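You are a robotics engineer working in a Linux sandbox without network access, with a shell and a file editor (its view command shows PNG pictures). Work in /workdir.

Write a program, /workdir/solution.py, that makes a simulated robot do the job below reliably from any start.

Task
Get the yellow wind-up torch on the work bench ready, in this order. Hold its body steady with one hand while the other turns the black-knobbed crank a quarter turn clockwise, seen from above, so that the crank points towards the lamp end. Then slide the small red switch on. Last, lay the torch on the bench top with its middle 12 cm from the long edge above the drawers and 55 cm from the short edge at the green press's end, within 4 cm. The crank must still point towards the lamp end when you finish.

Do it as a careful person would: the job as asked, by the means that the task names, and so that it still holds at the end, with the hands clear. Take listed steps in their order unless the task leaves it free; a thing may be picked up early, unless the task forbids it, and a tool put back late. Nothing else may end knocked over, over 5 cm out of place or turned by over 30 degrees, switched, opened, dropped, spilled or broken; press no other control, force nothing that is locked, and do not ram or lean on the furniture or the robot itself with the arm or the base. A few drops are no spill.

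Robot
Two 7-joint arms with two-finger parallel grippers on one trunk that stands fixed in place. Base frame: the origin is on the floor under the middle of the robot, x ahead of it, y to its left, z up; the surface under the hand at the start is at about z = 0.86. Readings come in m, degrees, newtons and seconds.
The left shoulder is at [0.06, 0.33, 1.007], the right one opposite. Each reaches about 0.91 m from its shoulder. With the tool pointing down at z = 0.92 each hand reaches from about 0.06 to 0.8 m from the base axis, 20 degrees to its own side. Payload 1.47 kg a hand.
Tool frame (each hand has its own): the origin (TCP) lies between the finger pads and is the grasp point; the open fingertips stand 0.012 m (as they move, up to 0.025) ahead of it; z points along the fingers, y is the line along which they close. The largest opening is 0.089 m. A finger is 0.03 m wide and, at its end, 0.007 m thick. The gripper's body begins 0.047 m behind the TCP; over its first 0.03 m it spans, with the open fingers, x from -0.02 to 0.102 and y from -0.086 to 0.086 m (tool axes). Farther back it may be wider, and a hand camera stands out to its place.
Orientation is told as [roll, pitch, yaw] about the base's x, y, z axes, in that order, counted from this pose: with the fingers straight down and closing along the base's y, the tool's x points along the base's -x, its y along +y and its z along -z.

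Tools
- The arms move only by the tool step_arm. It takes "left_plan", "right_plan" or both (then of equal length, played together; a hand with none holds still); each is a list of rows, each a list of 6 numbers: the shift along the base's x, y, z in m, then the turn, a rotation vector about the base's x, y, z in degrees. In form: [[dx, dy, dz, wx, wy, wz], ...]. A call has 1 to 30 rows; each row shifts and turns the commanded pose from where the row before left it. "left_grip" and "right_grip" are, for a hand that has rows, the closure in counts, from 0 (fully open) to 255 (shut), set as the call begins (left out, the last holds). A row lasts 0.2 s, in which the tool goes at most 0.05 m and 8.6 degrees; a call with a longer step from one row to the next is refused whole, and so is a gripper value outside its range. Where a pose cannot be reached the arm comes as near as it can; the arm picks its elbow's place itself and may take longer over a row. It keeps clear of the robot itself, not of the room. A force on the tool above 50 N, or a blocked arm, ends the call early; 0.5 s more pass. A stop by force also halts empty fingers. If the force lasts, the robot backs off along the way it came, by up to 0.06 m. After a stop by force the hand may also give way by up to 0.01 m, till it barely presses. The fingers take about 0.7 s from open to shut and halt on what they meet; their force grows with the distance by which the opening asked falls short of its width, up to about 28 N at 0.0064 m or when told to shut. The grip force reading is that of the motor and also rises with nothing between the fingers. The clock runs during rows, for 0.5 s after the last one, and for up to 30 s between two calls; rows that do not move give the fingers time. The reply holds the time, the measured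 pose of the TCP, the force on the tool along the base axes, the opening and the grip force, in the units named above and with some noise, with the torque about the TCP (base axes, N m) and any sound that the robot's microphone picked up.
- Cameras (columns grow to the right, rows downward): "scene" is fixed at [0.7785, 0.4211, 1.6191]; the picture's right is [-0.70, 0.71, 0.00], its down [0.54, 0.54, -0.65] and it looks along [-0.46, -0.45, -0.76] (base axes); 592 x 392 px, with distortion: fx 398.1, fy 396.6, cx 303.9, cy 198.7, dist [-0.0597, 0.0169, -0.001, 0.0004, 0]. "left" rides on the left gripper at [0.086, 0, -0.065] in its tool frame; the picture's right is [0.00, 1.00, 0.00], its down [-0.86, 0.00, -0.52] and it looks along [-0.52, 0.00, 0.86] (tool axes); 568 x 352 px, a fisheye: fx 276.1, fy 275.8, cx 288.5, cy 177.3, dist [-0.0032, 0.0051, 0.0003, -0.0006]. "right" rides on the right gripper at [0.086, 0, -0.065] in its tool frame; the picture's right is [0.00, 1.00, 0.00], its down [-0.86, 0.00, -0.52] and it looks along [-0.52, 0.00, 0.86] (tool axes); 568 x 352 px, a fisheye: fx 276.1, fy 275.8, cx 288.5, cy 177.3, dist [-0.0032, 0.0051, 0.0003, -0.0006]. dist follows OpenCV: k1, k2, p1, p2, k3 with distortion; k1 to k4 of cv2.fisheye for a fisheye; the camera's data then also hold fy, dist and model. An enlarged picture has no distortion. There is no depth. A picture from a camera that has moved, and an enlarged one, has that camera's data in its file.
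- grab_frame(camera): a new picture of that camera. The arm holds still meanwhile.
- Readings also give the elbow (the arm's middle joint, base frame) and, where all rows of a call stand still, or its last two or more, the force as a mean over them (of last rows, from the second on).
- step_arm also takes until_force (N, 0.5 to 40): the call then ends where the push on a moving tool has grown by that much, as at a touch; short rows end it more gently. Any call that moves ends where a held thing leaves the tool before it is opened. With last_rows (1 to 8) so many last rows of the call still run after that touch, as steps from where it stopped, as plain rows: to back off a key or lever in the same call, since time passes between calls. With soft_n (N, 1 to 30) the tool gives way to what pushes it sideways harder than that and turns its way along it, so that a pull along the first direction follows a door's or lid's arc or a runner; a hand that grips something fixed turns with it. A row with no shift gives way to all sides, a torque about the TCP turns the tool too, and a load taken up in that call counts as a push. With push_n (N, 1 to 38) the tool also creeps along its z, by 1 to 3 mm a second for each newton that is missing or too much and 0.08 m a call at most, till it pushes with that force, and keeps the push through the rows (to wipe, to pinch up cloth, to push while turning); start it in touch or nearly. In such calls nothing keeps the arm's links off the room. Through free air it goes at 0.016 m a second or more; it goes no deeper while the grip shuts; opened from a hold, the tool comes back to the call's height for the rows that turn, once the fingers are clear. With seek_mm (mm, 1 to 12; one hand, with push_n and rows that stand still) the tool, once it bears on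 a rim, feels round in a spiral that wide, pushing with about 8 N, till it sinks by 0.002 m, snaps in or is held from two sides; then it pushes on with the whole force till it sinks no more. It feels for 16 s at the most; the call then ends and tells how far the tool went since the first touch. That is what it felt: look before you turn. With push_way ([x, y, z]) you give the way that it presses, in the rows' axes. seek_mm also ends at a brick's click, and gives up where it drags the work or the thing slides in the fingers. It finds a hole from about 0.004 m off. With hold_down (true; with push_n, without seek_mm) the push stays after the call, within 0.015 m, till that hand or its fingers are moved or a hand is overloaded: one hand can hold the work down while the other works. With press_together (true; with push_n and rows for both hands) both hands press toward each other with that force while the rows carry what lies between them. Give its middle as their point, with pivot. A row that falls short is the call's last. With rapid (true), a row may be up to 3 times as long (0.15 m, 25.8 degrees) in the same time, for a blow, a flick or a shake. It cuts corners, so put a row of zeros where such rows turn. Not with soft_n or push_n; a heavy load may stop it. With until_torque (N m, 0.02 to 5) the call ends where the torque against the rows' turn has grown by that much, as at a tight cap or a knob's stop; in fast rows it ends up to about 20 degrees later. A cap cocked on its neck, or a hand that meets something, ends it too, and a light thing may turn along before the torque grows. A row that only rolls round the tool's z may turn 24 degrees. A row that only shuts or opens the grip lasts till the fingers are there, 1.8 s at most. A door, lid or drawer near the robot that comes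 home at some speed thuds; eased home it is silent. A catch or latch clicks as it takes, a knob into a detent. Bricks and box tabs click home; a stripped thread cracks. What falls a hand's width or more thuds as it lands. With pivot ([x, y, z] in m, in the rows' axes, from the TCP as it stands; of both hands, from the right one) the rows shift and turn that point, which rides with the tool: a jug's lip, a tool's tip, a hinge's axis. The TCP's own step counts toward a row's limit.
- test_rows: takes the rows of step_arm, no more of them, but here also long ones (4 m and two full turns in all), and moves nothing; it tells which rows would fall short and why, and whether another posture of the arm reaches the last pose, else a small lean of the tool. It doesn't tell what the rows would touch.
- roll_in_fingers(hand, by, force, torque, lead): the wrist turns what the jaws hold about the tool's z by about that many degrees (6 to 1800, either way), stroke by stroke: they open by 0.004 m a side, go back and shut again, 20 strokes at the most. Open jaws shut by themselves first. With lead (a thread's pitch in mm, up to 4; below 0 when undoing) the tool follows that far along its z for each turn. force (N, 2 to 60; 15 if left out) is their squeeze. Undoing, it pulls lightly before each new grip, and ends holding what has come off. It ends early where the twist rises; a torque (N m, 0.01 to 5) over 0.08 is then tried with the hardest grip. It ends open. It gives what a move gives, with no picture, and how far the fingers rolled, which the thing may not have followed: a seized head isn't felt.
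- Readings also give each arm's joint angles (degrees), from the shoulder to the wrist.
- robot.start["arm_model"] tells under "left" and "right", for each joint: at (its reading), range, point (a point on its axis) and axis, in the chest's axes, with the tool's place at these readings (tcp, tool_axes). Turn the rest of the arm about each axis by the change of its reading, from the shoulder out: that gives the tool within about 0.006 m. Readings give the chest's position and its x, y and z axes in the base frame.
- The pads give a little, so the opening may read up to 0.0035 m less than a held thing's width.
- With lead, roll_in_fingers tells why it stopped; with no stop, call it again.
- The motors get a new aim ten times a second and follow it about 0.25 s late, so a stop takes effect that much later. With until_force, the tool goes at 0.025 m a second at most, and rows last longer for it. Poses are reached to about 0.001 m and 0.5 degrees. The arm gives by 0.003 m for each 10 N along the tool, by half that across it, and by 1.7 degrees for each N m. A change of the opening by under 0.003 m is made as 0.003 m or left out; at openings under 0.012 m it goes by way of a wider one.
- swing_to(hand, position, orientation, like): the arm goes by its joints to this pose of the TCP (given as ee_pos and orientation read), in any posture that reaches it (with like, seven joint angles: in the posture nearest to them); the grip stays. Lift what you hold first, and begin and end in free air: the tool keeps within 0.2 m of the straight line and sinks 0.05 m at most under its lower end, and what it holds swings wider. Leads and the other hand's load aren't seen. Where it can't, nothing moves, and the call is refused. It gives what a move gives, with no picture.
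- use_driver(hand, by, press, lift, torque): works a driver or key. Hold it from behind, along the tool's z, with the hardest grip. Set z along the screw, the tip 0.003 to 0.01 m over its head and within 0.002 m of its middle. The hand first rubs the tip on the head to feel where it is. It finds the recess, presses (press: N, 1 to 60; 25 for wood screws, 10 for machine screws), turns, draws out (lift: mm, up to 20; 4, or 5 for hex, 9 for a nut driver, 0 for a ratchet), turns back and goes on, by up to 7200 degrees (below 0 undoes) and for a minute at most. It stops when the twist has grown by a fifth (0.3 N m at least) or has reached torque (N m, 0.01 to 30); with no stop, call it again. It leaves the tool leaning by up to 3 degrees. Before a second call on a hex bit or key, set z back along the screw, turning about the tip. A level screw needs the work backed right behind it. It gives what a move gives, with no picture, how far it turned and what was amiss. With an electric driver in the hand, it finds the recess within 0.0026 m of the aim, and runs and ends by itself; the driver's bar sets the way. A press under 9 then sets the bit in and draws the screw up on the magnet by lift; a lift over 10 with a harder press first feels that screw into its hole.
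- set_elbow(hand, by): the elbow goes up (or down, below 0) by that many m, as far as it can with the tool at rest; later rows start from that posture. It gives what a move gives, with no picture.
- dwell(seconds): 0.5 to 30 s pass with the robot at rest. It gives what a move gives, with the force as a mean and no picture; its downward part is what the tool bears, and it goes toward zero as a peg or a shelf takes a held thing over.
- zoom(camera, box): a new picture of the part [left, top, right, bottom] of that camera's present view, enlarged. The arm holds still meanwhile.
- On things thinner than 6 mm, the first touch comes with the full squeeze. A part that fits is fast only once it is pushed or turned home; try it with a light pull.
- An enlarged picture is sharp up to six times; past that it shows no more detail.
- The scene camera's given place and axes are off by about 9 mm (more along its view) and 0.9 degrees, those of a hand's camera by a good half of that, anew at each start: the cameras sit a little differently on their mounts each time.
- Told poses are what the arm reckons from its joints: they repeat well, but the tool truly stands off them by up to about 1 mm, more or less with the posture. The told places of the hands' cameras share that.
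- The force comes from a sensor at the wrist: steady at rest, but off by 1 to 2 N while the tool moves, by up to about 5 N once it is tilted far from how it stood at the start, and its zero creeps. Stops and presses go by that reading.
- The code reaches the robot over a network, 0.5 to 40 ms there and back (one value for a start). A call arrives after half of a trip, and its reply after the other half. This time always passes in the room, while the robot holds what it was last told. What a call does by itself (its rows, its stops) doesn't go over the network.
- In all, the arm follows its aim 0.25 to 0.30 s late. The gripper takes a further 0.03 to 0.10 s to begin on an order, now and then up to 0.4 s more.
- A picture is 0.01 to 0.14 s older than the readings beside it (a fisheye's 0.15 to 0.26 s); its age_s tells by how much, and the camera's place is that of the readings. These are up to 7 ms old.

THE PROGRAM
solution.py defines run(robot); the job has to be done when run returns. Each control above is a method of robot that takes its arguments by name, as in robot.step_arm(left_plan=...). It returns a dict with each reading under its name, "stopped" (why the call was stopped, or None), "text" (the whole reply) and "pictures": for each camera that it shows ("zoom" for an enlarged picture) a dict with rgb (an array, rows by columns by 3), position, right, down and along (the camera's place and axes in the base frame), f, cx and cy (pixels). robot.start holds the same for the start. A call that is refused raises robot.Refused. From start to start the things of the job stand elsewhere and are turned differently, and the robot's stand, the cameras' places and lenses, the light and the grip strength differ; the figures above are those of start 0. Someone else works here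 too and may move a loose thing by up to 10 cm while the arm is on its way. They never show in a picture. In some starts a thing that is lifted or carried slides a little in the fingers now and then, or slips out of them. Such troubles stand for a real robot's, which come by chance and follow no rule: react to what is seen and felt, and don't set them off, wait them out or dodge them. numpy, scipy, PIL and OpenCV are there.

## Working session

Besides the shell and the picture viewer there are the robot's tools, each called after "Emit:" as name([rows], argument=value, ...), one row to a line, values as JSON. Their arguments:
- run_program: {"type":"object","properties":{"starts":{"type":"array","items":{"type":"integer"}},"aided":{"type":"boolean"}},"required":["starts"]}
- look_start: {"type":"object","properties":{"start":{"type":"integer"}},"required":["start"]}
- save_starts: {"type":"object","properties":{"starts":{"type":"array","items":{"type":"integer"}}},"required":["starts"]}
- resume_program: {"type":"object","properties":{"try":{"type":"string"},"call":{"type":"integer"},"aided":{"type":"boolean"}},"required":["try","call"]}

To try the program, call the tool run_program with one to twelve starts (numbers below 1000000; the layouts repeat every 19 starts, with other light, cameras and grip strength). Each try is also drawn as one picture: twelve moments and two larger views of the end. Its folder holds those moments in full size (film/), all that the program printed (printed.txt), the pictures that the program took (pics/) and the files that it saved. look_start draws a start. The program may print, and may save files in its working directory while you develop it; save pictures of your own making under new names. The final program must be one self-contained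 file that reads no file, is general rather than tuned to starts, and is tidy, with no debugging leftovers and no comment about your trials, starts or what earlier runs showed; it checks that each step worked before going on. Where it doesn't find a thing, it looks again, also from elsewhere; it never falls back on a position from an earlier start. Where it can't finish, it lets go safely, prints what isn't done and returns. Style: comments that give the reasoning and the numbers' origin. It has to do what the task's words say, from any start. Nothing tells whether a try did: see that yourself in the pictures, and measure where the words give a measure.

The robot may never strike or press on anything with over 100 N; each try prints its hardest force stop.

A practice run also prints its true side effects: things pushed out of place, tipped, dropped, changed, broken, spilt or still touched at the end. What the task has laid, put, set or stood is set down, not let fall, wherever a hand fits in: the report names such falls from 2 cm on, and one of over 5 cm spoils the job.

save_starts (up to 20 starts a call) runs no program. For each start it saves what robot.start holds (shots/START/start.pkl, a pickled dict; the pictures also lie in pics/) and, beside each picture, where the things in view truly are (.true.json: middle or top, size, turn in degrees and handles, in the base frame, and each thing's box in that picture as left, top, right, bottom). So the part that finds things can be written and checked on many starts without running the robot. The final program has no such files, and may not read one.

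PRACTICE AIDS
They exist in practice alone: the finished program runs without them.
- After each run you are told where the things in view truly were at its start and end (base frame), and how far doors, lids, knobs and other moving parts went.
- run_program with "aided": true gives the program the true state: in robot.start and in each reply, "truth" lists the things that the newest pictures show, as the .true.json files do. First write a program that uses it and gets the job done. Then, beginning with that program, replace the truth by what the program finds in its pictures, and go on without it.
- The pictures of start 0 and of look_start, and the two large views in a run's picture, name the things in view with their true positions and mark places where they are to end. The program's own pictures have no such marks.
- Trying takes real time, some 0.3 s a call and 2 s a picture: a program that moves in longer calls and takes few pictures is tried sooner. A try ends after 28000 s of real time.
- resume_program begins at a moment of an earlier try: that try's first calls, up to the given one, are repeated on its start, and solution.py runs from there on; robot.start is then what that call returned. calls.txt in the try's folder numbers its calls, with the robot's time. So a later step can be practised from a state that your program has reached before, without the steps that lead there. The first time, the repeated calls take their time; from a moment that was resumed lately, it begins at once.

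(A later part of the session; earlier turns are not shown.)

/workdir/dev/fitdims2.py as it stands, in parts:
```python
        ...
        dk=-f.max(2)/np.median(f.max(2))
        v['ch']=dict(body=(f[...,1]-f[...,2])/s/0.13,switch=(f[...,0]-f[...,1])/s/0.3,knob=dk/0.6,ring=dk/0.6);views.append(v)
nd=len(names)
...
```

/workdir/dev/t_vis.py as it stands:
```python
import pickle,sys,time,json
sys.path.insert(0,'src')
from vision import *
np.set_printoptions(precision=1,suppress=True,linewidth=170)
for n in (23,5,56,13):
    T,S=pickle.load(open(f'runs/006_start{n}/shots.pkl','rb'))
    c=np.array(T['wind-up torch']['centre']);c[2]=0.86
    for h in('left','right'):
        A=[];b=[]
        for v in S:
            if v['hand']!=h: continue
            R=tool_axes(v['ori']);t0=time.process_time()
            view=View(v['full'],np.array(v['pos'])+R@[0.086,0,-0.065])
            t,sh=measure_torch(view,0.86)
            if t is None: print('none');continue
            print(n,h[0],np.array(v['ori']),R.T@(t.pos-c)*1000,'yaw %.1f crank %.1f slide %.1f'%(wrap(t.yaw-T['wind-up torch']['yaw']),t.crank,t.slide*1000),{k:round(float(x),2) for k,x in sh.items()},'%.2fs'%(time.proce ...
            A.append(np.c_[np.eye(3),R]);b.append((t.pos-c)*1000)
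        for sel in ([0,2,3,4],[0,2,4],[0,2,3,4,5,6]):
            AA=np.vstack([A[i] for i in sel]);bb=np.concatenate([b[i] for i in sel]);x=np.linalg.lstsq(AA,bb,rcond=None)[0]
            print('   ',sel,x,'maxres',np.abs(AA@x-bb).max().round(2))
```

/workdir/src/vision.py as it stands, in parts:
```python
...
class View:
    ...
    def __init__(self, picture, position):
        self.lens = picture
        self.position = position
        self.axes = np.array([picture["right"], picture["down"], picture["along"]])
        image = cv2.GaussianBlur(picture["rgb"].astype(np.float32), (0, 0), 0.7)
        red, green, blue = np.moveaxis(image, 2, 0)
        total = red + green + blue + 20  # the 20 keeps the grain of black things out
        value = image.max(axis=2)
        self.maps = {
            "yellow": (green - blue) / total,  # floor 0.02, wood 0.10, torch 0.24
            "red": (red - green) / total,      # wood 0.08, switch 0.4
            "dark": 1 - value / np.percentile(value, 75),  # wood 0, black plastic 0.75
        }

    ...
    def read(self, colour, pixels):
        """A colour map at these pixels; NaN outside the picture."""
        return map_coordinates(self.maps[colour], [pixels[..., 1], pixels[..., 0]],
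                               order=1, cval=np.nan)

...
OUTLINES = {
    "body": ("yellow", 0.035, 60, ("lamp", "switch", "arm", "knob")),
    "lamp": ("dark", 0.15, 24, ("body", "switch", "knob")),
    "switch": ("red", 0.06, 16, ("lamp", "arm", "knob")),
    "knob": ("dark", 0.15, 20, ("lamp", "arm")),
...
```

View /workdir/view/fit.png

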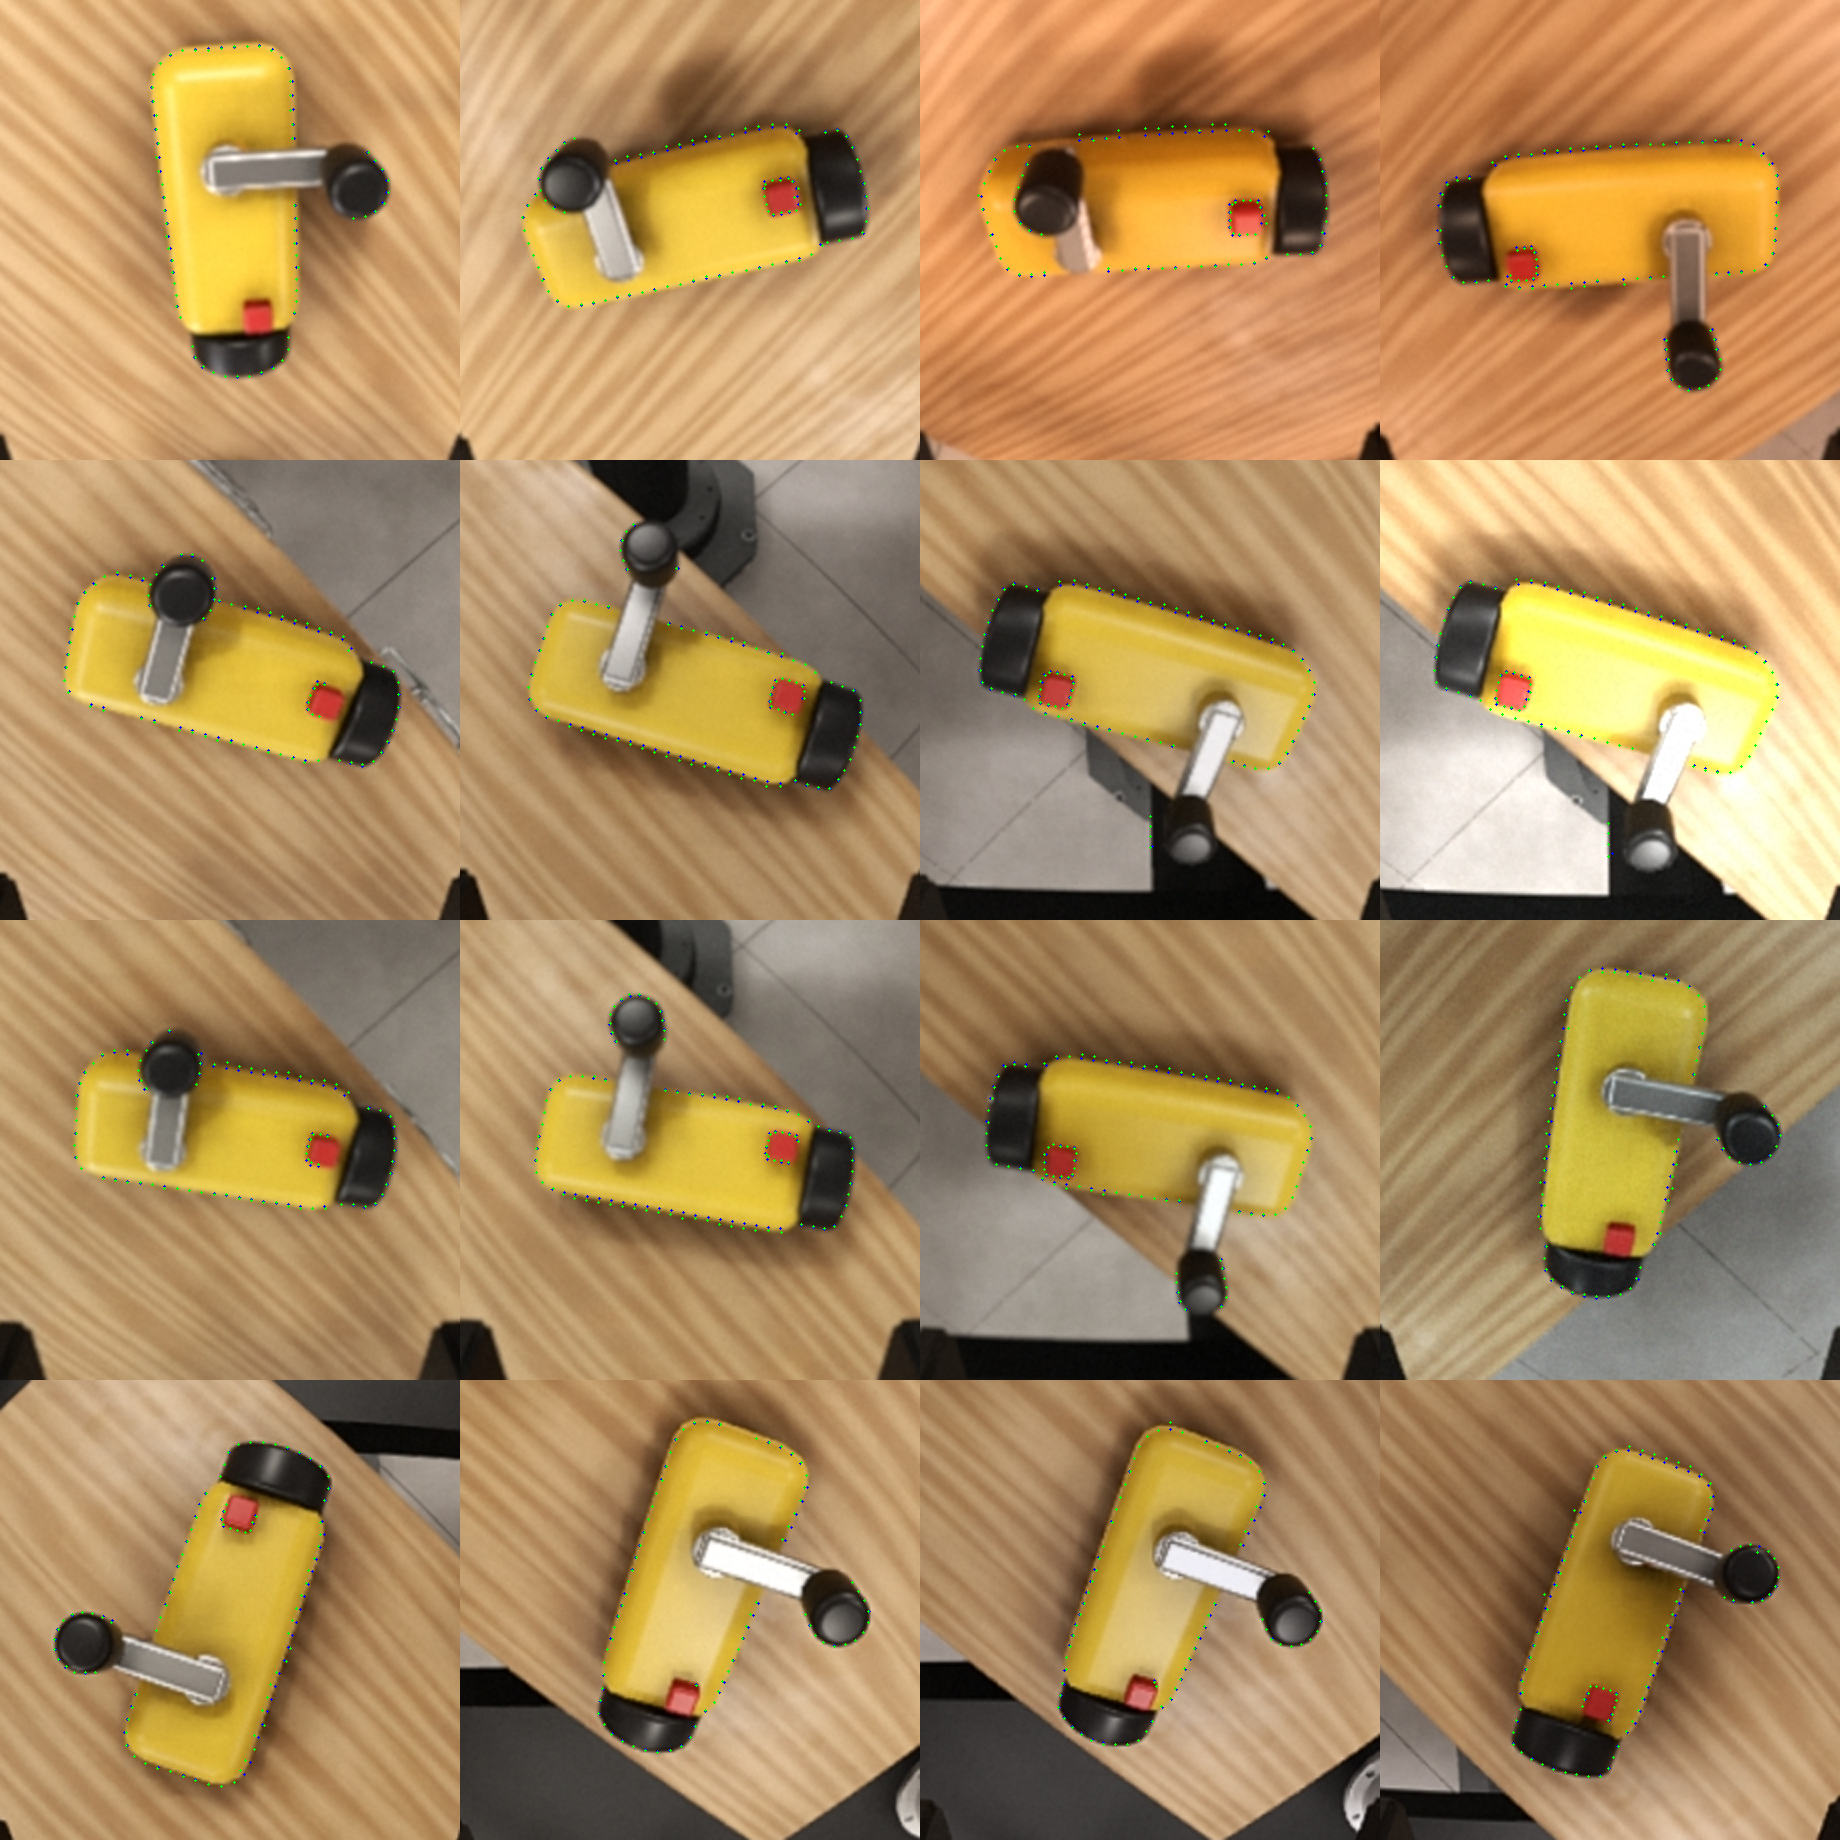

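```bash
cd /workdir; sed -i "s|v\['ch'\]=dict(body=(f\[...,1\]-f\[...,2\])/s/0.13,switch=(f\[...,0\]-f\[...,1\])/s/0.3|W=np.median(f.max(2));v['ch']=dict(body=(f[...,1]-f[...,2])/W/0.4,switch=(f[...,0]-f[...,1])/W/0.5|" dev/fitdims2.py; python3 dev/fitdims2.py | cut -c1-330 | sed 's/mount.*//' | head -30
python3 - <<'E'
s=open('/workdir/src/vision.py').read()
s=s.replace('''        value = image.max(axis=2)
''','''        value = image.max(axis=2)
        bright = np.percentile(value, 75)
''').replace('''            "dark": 1 - value / np.percentile(value, 75),  # wood 0, black plastic 0.75
''','''            "dark": 1 - value / bright,        # wood 0, black plastic 0.75
            # Blur drags the edge of a ratio towards the darker side, but not that of a difference.
            "yellow edge": (green - blue) / bright,
            "red edge": (red - green) / bright,
''').replace('"body": ("yellow", 0.035','"body": ("yellow edge", 0.06').replace('"switch": ("red", 0.06','"switch": ("red edge", 0.08')
open('/workdir/src/vision.py','w').write(s)
E
python3 dev/t_vis.py | sed "s/'//g"
```

```text
{'b0': -52.3, 'b1': 67.5, 'bw': 26.0, 'bh': 40.1, 'br': 12.6, 'r0': -67.5, 'rR': 22.6, 'rz': 23.2, 'rr': 3.0, 'sx': -35.7, 'sy': -8.0, 'shx': 5.7, 'shy': 5.8, 'sz': 47.7, 'kR': 9.7, 'kz0': 56.6, 'kz1': 78.1, 'kr': 2.0, 'px': 27.5, 'arm': 40.0}
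{'b0': -52.3, 'b1': 67.5, 'bw': 26.0, 'bh': 40.1, 'br': 12.6, 'r0': -67.5, 'rR': 22.6, 'rz': 23.3, 'rr': 3.0, 'sx': -35.6, 'sy': -8.0, 'shx': 5.6, 'shy': 5.7, 'sz': 47.9, 'kR': 9.7, 'kz0': 56.4, 'kz1': 77.9, 'kr': 1.9, 'px': 27.5, 'arm': 40.0}
0 l [0.1 0.  0. ] rms 0.14 base [-0.46 -0.74  2.83] tool [ 0.46 -0.74 -2.83] rot [-0.16  0.09 -0.38] 
0 l [-0.2 20.9 -0.2] rms 0.15 base [1.21 0.42 2.34] tool [-0.3   0.41 -2.62] rot [-0.23 -0.11 -0.19] 
0 l [ 0.2 30.1 90.2] rms 0.16 base [0.82 2.36 2.05] tool [-1.01 -0.82 -2.95] rot [-0.25 -0.08 -0.41] 
0 l [  0.1 -14.8  90. ] rms 0.19 base [1.32 0.23 2.54] tool [-0.87 -1.32 -2.4 ] rot [-0.18 -1.14  0.  ] 
0 l [  0.   -0.3 179.8] rms 0.20 base [-1.36  2.57  2.02] tool [-1.38 -2.56 -2.01] rot [ 0.06 -0.25 -0.38] 
0 l [  -0.1   24.9 -179.8] rms 0.15 base [-1.78  2.07  2.23] tool [-0.67 -2.08 -2.77] rot [-0.42 -0.2  -0.38] 
0 l [   0.1    0.  -100. ] rms 0.13 base [-1.86  1.06  2.74] tool [ 0.72 -2.01 -2.74] rot [-0.36  0.09 -0.51] 
0 r [-0.1 -0.1  0. ] rms 0.14 base [-0.83 -4.66  1.43] tool [ 0.83 -4.66 -1.42] rot [-0.32 -0.42 -0.09] 
0 r [ 0.  22.2 -0.2] rms 0.16 base [-0.29 -5.2   0.25] tool [ 0.35 -5.2  -0.13] rot [-0.41 -0.64 -0.15] 
0 r [  0.1  30.1 -89.7] rms 0.16 base [-3.88 -0.96  1.01] tool [-0.31 -3.88 -1.36] rot [-0.29 -0.49  0.09] 
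0 r [ -0.1 -15.  -90.1] rms 0.23 base [-3.97 -0.46  1.6 ] tool [-0.86 -3.98 -1.42] rot [-0.44 -0.67 -0.33] 
0 r [   0.1   -0.2 -179.9] rms 0.22 base [-0.87  2.85  0.84] tool [-0.87 -2.85 -0.84] rot [ 0.05 -0.98 -0.05] 
0 r [  0.2  25.1 180. ] rms 0.16 base [-0.3   2.95  1.37] tool [ 0.31 -2.95 -1.37] rot [-0.56 -0.79 -0.04] 
0 r [-0.1  0.1 90. ] rms 0.20 base [ 2.96 -1.03  1.35] tool [ 1.04 -2.96 -1.35] rot [-0.48 -0.32  0.04] 
1 l [0. 0. 0.] rms 0.24 base [ 0.2   0.57 -2.56] tool [-0.2   0.57  2.56] rot [-0.13  0.24  0.18] 
1 l [-0.1 30.  -0.3] rms 0.17 base [-0.77  0.69 -2.97] tool [-0.82  0.69  2.96] rot [-0.25  0.33  0.13] 
1 l [ 0.3 29.9 90.2] rms 0.11 base [-0.88 -0.47 -3.1 ] tool [-1.14  0.86  2.93] rot [-0.09 -0.16  0.11] 
1 l [ -0.3 -14.7  89.9] rms 0.12 base [-1.12  1.13 -2.69] tool [-0.41  1.14  2.88] rot [-0.28  0.21  0.1 ] 
1 l [   0.3   -0.3 -179.9] rms 0.18 base [-1.39 -0.18 -3.  ] tool [-1.37  0.16  3.  ] rot [-0.07 -0.05  0.05] 
1 l [   0.1   25.  -179.7] rms 0.12 base [ 0.1  -0.31 -3.13] tool [-1.23  0.31  2.88] rot [-0.05  0.15  0.14] 
1 l [  -0.4    0.1 -100.4] rms 0.36 base [-0.3  -0.8  -3.28] tool [-0.85 -0.13  3.28] rot [0.23 0.05 0.09] 
1 r [ 0.1  0.1 -0.1] rms 0.25 base [-5.73 -1.89  4.99] tool [ 5.73 -1.89 -4.98] rot [-0.2   0.   -0.33] 
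1 r [-0.1 14.7  0.1] rms 0.18 base [-6.14 -2.94  1.97] tool [ 6.45 -2.93 -0.34] rot [-0.39 -0.55 -0.39] 
1 r [ -0.1  30.2 -90.1] rms 0.12 base [-2.8   2.24  6.28] tool [ 5.09 -2.81 -4.3 ] rot [-0.13 -0.34 -0.18] 
1 r [  0.  -15.1 -90.1] rms 0.21 base [-3.43  3.14  4.14] tool [ 1.94 -3.44 -4.81] rot [ 0.1  -0.63 -0.44] 
1 r [   0.1   -0.1 -179.8] rms 0.18 base [1.59 0.38 4.45] tool [ 1.58 -0.37 -4.45] rot [-0.21 -0.24 -0.31] 
1 r [   0.    25.1 -179.8] rms 0.12 base [1.26 0.12 5.6 ] tool [ 3.52 -0.12 -4.54] rot [-0.14 -0.15 -0.44] 
1 r [ 0.2  0.  89.7] rms 0.15 base [-1.23 -4.38  4.52] tool [ 4.39  1.22 -4.52] rot [-0.14  0.11 -0.39] 
23 l [0.1 0.  0. ] [-0.3 -1.6 -2.4] yaw -0.5 crank 90.4 slide 0.0 {body: 1.0, lamp: 1.0, switch: 0.0, knob: 0.75} 0.32s
23 l [-0.2 20.9 -0.2] [-0.4 -0.4 -2.7] yaw -0.1 crank 90.0 slide -0.1 {body: 1.0, lamp: 1.0, switch: 1.0, knob: 1.0} 0.24s
23 l [ 0.2 30.1 90.2] [-1.1 -1.6 -2.5] yaw -0.3 crank 91.1 slide -0.1 {body: 1.0, lamp: 0.93, switch: 1.0, knob: 1.0} 0.38s
23 l [  0.1 -14.8  90. ] [-0.5 -1.8 -2.4] yaw -0.0 crank 90.3 slide -1.3 {body: 1.0, lamp: 0.87, switch: 0.94, knob: 1.0} 0.38s
23 l [  0.   -0.3 179.8] [-1.9 -2.6 -0.9] yaw -0.6 crank 90.6 slide 0.0 {body: 1.0, lamp: 0.67, switch: 1.0, knob: 1.0} 0.26s
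23 l [  -0.1   24.9 -179.8] [-0.6 -2.1 -1.8] yaw -0.0 crank 90.6 slide 0.2 {body: 1.0, lamp: 0.93, switch: 0.91, knob: 1.0} 0.24s
23 l [   0.1    0.  -100. ] [ 0.1 -2.1 -2.9] yaw -0.4 crank 89.6 slide 0.6 {body: 1.0, lamp: 0.93, switch: 1.0, knob: 1.0} 0.38s
    [0, 2, 3, 4] [-0.6  0.2 -0.7 -0.8 -2.2 -2.7] maxres 1.12
    [0, 2, 4] [-0.7  0.6  0.7 -1.  -2.1 -1.2] maxres 1.0
    [0, 2, 3, 4, 5, 6] [-0.3  0.4 -0.2 -0.6 -1.9 -2.3] maxres 1.23
23 r [-0.1 -0.1  0. ] [ 0.  -4.6  0.7] yaw -0.2 crank 89.7 slide 0.0 {body: 1.0, lamp: 1.0, switch: 0.0, knob: 0.75} 0.32s
23 r [ 0.  22.2 -0.2] [-0.6 -5.1  1.4] yaw -0.2 crank 89.0 slide -0.2 {body: 1.0, lamp: 1.0, switch: 0.82, knob: 0.93} 0.24s
23 r [  0.1  30.1 -89.7] [-0.7 -3.4  0.9] yaw 0.3 crank 90.3 slide -0.1 {body: 1.0, lamp: 0.93, switch: 0.83, knob: 1.0} 0.37s
23 r [ -0.1 -15.  -90.1] [ 0.5 -3.7 -0.3] yaw -0.2 crank 88.8 slide 1.1 {body: 0.98, lamp: 0.86, switch: 1.0, knob: 0.86} 0.52s
23 r [   0.1   -0.2 -179.9] [-1.3 -3.7  3. ] yaw -0.3 crank 91.0 slide -0.2 {body: 0.96, lamp: 0.6, switch: 0.88, knob: 1.0} 0.26s
23 r [  0.2  25.1 180. ] [ 0.4 -3.8  1.5] yaw 0.3 crank 91.7 slide 0.2 {body: 1.0, lamp: 1.0, switch: 0.91, knob: 1.0} 0.23s
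23 r [-0.1  0.1 90. ] [ 0.4 -4.7  0.8] yaw 0.2 crank 90.8 slide -0.4 {body: 1.0, lamp: 0.87, switch: 0.75, knob: 1.0} 0.37s
    [0, 2, 3, 4] [-0.3  0.  -1.5 -0.3 -3.7 -0.3] maxres 1.83
    [0, 2, 4] [-0.3 -0.5  0.3 -0.6 -3.8  1.9] maxres 1.37
    [0, 2, 3, 4, 5, 6] [ 0.2 -0.2 -0.7 -0.  -4.   0.4] maxres 1.86
5 l [0. 0. 0.] [-0.6 -0.2  2.1] yaw 0.3 crank 89.7 slide -0.1 {body: 1.0, lamp: 1.0, switch: 1.0, knob: 1.0} 0.31s
5 l [-0.1 30.  -0.3] [-0.7 -0.3  2.6] yaw 0.3 crank 89.9 slide -0.2 {body: 1.0, lamp: 1.0, switch: 1.0, knob: 0.54} 0.24s
5 l [ 0.3 29.9 90.2] [-0.3  0.1  2.6] yaw 0.3 crank 89.7 slide 0.1 {body: 1.0, lamp: 1.0, switch: 1.0, knob: 1.0} 0.31s
5 l [ -0.3 -14.7  89.9] [-0.1  0.4  2.2] yaw 0.0 crank 90.9 slide 0.0 {body: 1.0, lamp: 1.0, switch: 0.0, knob: 1.0} 0.25s
5 l [   0.3   -0.3 -179.9] [-1.3  0.3  3.3] yaw 0.2 crank 81.5 slide -0.3 {body: 1.0, lamp: 1.0, switch: 1.0, knob: 0.31} 0.25s
5 l [   0.1   25.  -179.7] [-0.7  0.8  2.9] yaw 0.2 crank 90.1 slide 0.2 {body: 1.0, lamp: 1.0, switch: 1.0, knob: 1.0} 0.24s
5 l [  -0.4    0.1 -100.4] [-2.1 -0.3  3.5] yaw 0.1 crank 89.0 slide -0.3 {body: 0.98, lamp: 0.6, switch: 0.94, knob: 1.0} 0.40s
    [0, 2, 3, 4] [-0.3 -0.4 -0.1 -0.7 -0.   2.4] maxres 0.82
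    [0, 2, 4] [-0.3 -0.2  0.7 -0.9 -0.   3.3] maxres 0.75
    [0, 2, 3, 4, 5, 6] [-0.2 -0.6  0.2 -0.9  0.   3. ] maxres 0.78
5 r [ 0.1  0.1 -0.1] [ 4.3 -1.8 -3. ] yaw -0.0 crank 89.2 slide 0.2 {body: 1.0, lamp: 1.0, switch: 1.0, knob: 0.92} 0.31s
5 r [-0.1 14.7  0.1] [ 5.4 -2.7  1. ] yaw 0.0 crank 88.9 slide 0.2 {body: 1.0, lamp: 1.0, switch: 1.0, knob: 0.92} 0.23s
5 r [ -0.1  30.2 -90.1] [ 4.6 -1.7 -2.3] yaw 0.0 crank 90.3 slide -0.1 {body: 1.0, lamp: 1.0, switch: 1.0, knob: 0.73} 0.24s
5 r [  0.  -15.1 -90.1] [ 3.1 -2.4 -2.5] yaw -0.5 crank 89.7 slide -0.1 {body: 1.0, lamp: 0.5, switch: 0.75, knob: 1.0} 0.27s
5 r [   0.1   -0.1 -179.8] [ 2.7 -1.3 -1.7] yaw -0.1 crank 81.5 slide -0.3 {body: 1.0, lamp: 1.0, switch: 1.0, knob: 0.23} 0.16s
5 r [   0.    25.1 -179.8] [ 3.6 -1.1 -2.1] yaw -0.3 crank 90.6 slide -0.1 {body: 1.0, lamp: 1.0, switch: 1.0, knob: 1.0} 0.15s
5 r [ 0.2  0.  89.7] [ 3.8 -0.7 -2.3] yaw -0.5 crank 90.6 slide -0.2 {body: 1.0, lamp: 1.0, switch: 0.5, knob: 1.0} 0.16s
    [0, 2, 3, 4] [-0.7 -0.1  1.9  3.6 -1.4 -0.5] maxres 0.76
    [0, 2, 4] [-0.6 -0.3  2.5  3.5 -1.4  0.1] maxres 0.7
    [0, 2, 3, 4, 5, 6] [-0.7 -0.2  1.8  3.6 -1.4 -0.5] maxres 0.66
56 l [-0.1 -0.1 -0.1] [-8.9  0.5 10.2] yaw 0.0 crank 90.0 slide 0.2 {body: 1.0, lamp: 0.93, switch: 0.89, knob: 0.83} 0.25s
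56 l [ 0.1 30.   0.2] [-9.   0.8 11. ] yaw 0.1 crank 90.1 slide -0.1 {body: 1.0, lamp: 1.0, switch: 1.0, knob: 1.0} 0.16s
56 l [-0.2 30.  89.8] [-8.4 -0.1  9.9] yaw -0.0 crank 89.7 slide -0.0 {body: 1.0, lamp: 1.0, switch: 1.0, knob: 1.0} 0.21s
56 l [  0.1 -14.8  90. ] [-8.2 -0.3  9.6] yaw -0.1 crank 90.8 slide 0.0 {body: 1.0, lamp: 1.0, switch: 0.0, knob: 1.0} 0.20s
56 l [   0.1   -0.2 -179.9] [-7.1  0.5  9.3] yaw -0.3 crank 89.8 slide -0.6 {body: 1.0, lamp: 0.93, switch: 1.0, knob: 0.79} 0.21s
56 l [   0.    25.  -179.9] [-6.9  0.7  9.1] yaw -0.1 crank 89.6 slide -0.0 {body: 1.0, lamp: 1.0, switch: 1.0, knob: 1.0} 0.17s
56 l [   0.1    0.2 -100.2] [-7.9  1.4  9.4] yaw 0.1 crank 88.5 slide 0.1 {body: 1.0, lamp: 0.47, switch: 0.75, knob: 1.0} 0.32s
    [0, 2, 3, 4] [ 0.9  0.1 -0.3 -8.1  0.6  9.4] maxres 0.45
    [0, 2, 4] [ 0.9 -0.  -0.8 -8.   0.6  9. ] maxres 0.5
    [0, 2, 3, 4, 5, 6] [ 0.9  0.1  0.  -8.1  0.6  9.5] maxres 0.89
56 r [ 0.1  0.  -0.1] [ 4.9 -4.   3.9] yaw 0.7 crank 89.1 slide 0.2 {body: 1.0, lamp: 1.0, switch: 0.9, knob: 0.83} 0.20s
56 r [0.2 9.  0.1] [ 5.3 -4.1  4.6] yaw 0.5 crank 90.0 slide 0.2 {body: 1.0, lamp: 1.0, switch: 0.9, knob: 0.93} 0.16s
56 r [ -0.2  30.2 -90. ] [ 4.6 -4.2  4.1] yaw 0.5 crank 90.4 slide -0.1 {body: 1.0, lamp: 1.0, switch: 1.0, knob: 0.93} 0.19s
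56 r [  0.3  -8.1 -90.3] [ 3.9 -4.4  4.7] yaw 0.5 crank 89.6 slide 0.1 {body: 1.0, lamp: 0.43, switch: 0.88, knob: 1.0} 0.25s
56 r [  -0.3    0.1 -179.7] [ 4.  -3.7  3.9] yaw 0.5 crank 90.4 slide -0.3 {body: 1.0, lamp: 0.93, switch: 1.0, knob: 0.87} 0.16s
56 r [ -0.1  25.  179.7] [ 4.3 -3.4  4.3] yaw 0.4 crank 90.0 slide 0.2 {body: 1.0, lamp: 1.0, switch: 1.0, knob: 1.0} 0.15s
56 r [-0.1  0.1 90.4] [ 4.6 -3.7  3.9] yaw 0.3 crank 90.6 slide 1.1 {body: 1.0, lamp: 1.0, switch: 0.0, knob: 1.0} 0.16s
    [0, 2, 3, 4] [-0.4 -0.3  0.8  4.4 -3.9  5. ] maxres 0.52
    [0, 2, 4] [-0.4 -0.1  0.6  4.4 -3.8  4.6] maxres 0.12
    [0, 2, 3, 4, 5, 6] [-0.4 -0.3  0.9  4.4 -3.9  5. ] maxres 0.53
13 l [0. 0. 0.] [-2.7 -0.7 -4.6] yaw 0.0 crank 89.7 slide 0.1 {body: 0.98, lamp: 0.87, switch: 1.0, knob: 1.0} 0.18s
13 l [ 0.2 29.9 -0.1] [-1.7 -0.3 -5.7] yaw 0.2 crank 90.5 slide 0.0 {body: 1.0, lamp: 1.0, switch: 1.0, knob: 1.0} 0.18s
13 l [ 0.  30.2 90.1] [-2.8  0.9 -6.3] yaw 0.1 crank 90.4 slide -0.4 {body: 1.0, lamp: 1.0, switch: 1.0, knob: 1.0} 0.17s
13 l [ -0.4 -15.2  90.2] [-2.7  0.2 -6.5] yaw 0.0 crank 89.9 slide 0.4 {body: 0.96, lamp: 0.79, switch: 0.86, knob: 1.0} 0.20s
13 l [  0.3   0.  179.9] [-3.4 -0.6 -6.8] yaw 0.1 crank 90.9 slide 0.2 {body: 1.0, lamp: 1.0, switch: 0.33, knob: 1.0} 0.17s
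13 l [   0.1   25.  -179.9] [-3.3 -0.7 -6.6] yaw 0.1 crank 90.7 slide -0.3 {body: 1.0, lamp: 1.0, switch: 1.0, knob: 1.0} 0.16s
13 l [  -0.2    0.1 -100.3] [-2.7 -1.3 -6.3] yaw 0.3 crank 90.1 slide -0.4 {body: 1.0, lamp: 0.93, switch: 0.88, knob: 1.0} 0.16s
    [0, 2, 3, 4] [-0.6 -0.2 -0.2 -2.9 -0.4 -6.3] maxres 1.46
    [0, 2, 4] [-0.7 -0.   0.1 -3.  -0.4 -5.8] maxres 1.32
    [0, 2, 3, 4, 5, 6] [-0.7  0.  -0.1 -2.8 -0.5 -6.2] maxres 1.55
13 r [0. 0. 0.] [-5.5  0.8  4.9] yaw -0.6 crank 90.1 slide 0.2 {body: 1.0, lamp: 0.73, switch: 1.0, knob: 1.0} 0.17s
13 r [ 0.1 29.9  0.1] [-4.5  1.2  3.5] yaw -0.4 crank 90.9 slide -0.1 {body: 1.0, lamp: 1.0, switch: 1.0, knob: 1.0} 0.15s
13 r [ -0.1  30.2 -90. ] [-5.3  0.6  2.8] yaw -0.5 crank 91.2 slide -0.3 {body: 1.0, lamp: 1.0, switch: 1.0, knob: 1.0} 0.15s
13 r [  0.3 -14.9 -90.4] [-4.9  0.6  2.8] yaw -0.0 crank 89.8 slide -0.6 {body: 1.0, lamp: 0.93, switch: 1.0, knob: 1.0} 0.26s
13 r [  -0.1   -0.2 -179.9] [-5.3  1.6  2.7] yaw -0.5 crank 90.4 slide 0.2 {body: 1.0, lamp: 1.0, switch: 0.33, knob: 1.0} 0.17s
13 r [  0.1  24.9 180. ] [-5.1  1.6  2.4] yaw -0.5 crank 90.0 slide -0.1 {body: 1.0, lamp: 1.0, switch: 1.0, knob: 1.0} 0.19s
13 r [-0.1  0.1 90.2] [-4.5  2.   2.6] yaw -0.3 crank 90.0 slide 0.4 {body: 1.0, lamp: 1.0, switch: 1.0, knob: 0.92} 0.16s
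    [0, 2, 3, 4] [-0.2 -0.2 -0.6 -5.1  1.   2.7] maxres 1.54
    [0, 2, 4] [-0.1 -0.5  0.6 -5.3  1.   4.1] maxres 1.37
    [0, 2, 3, 4, 5, 6] [-0.4 -0.3 -0.3 -5.   1.2  2.8] maxres 1.81
```

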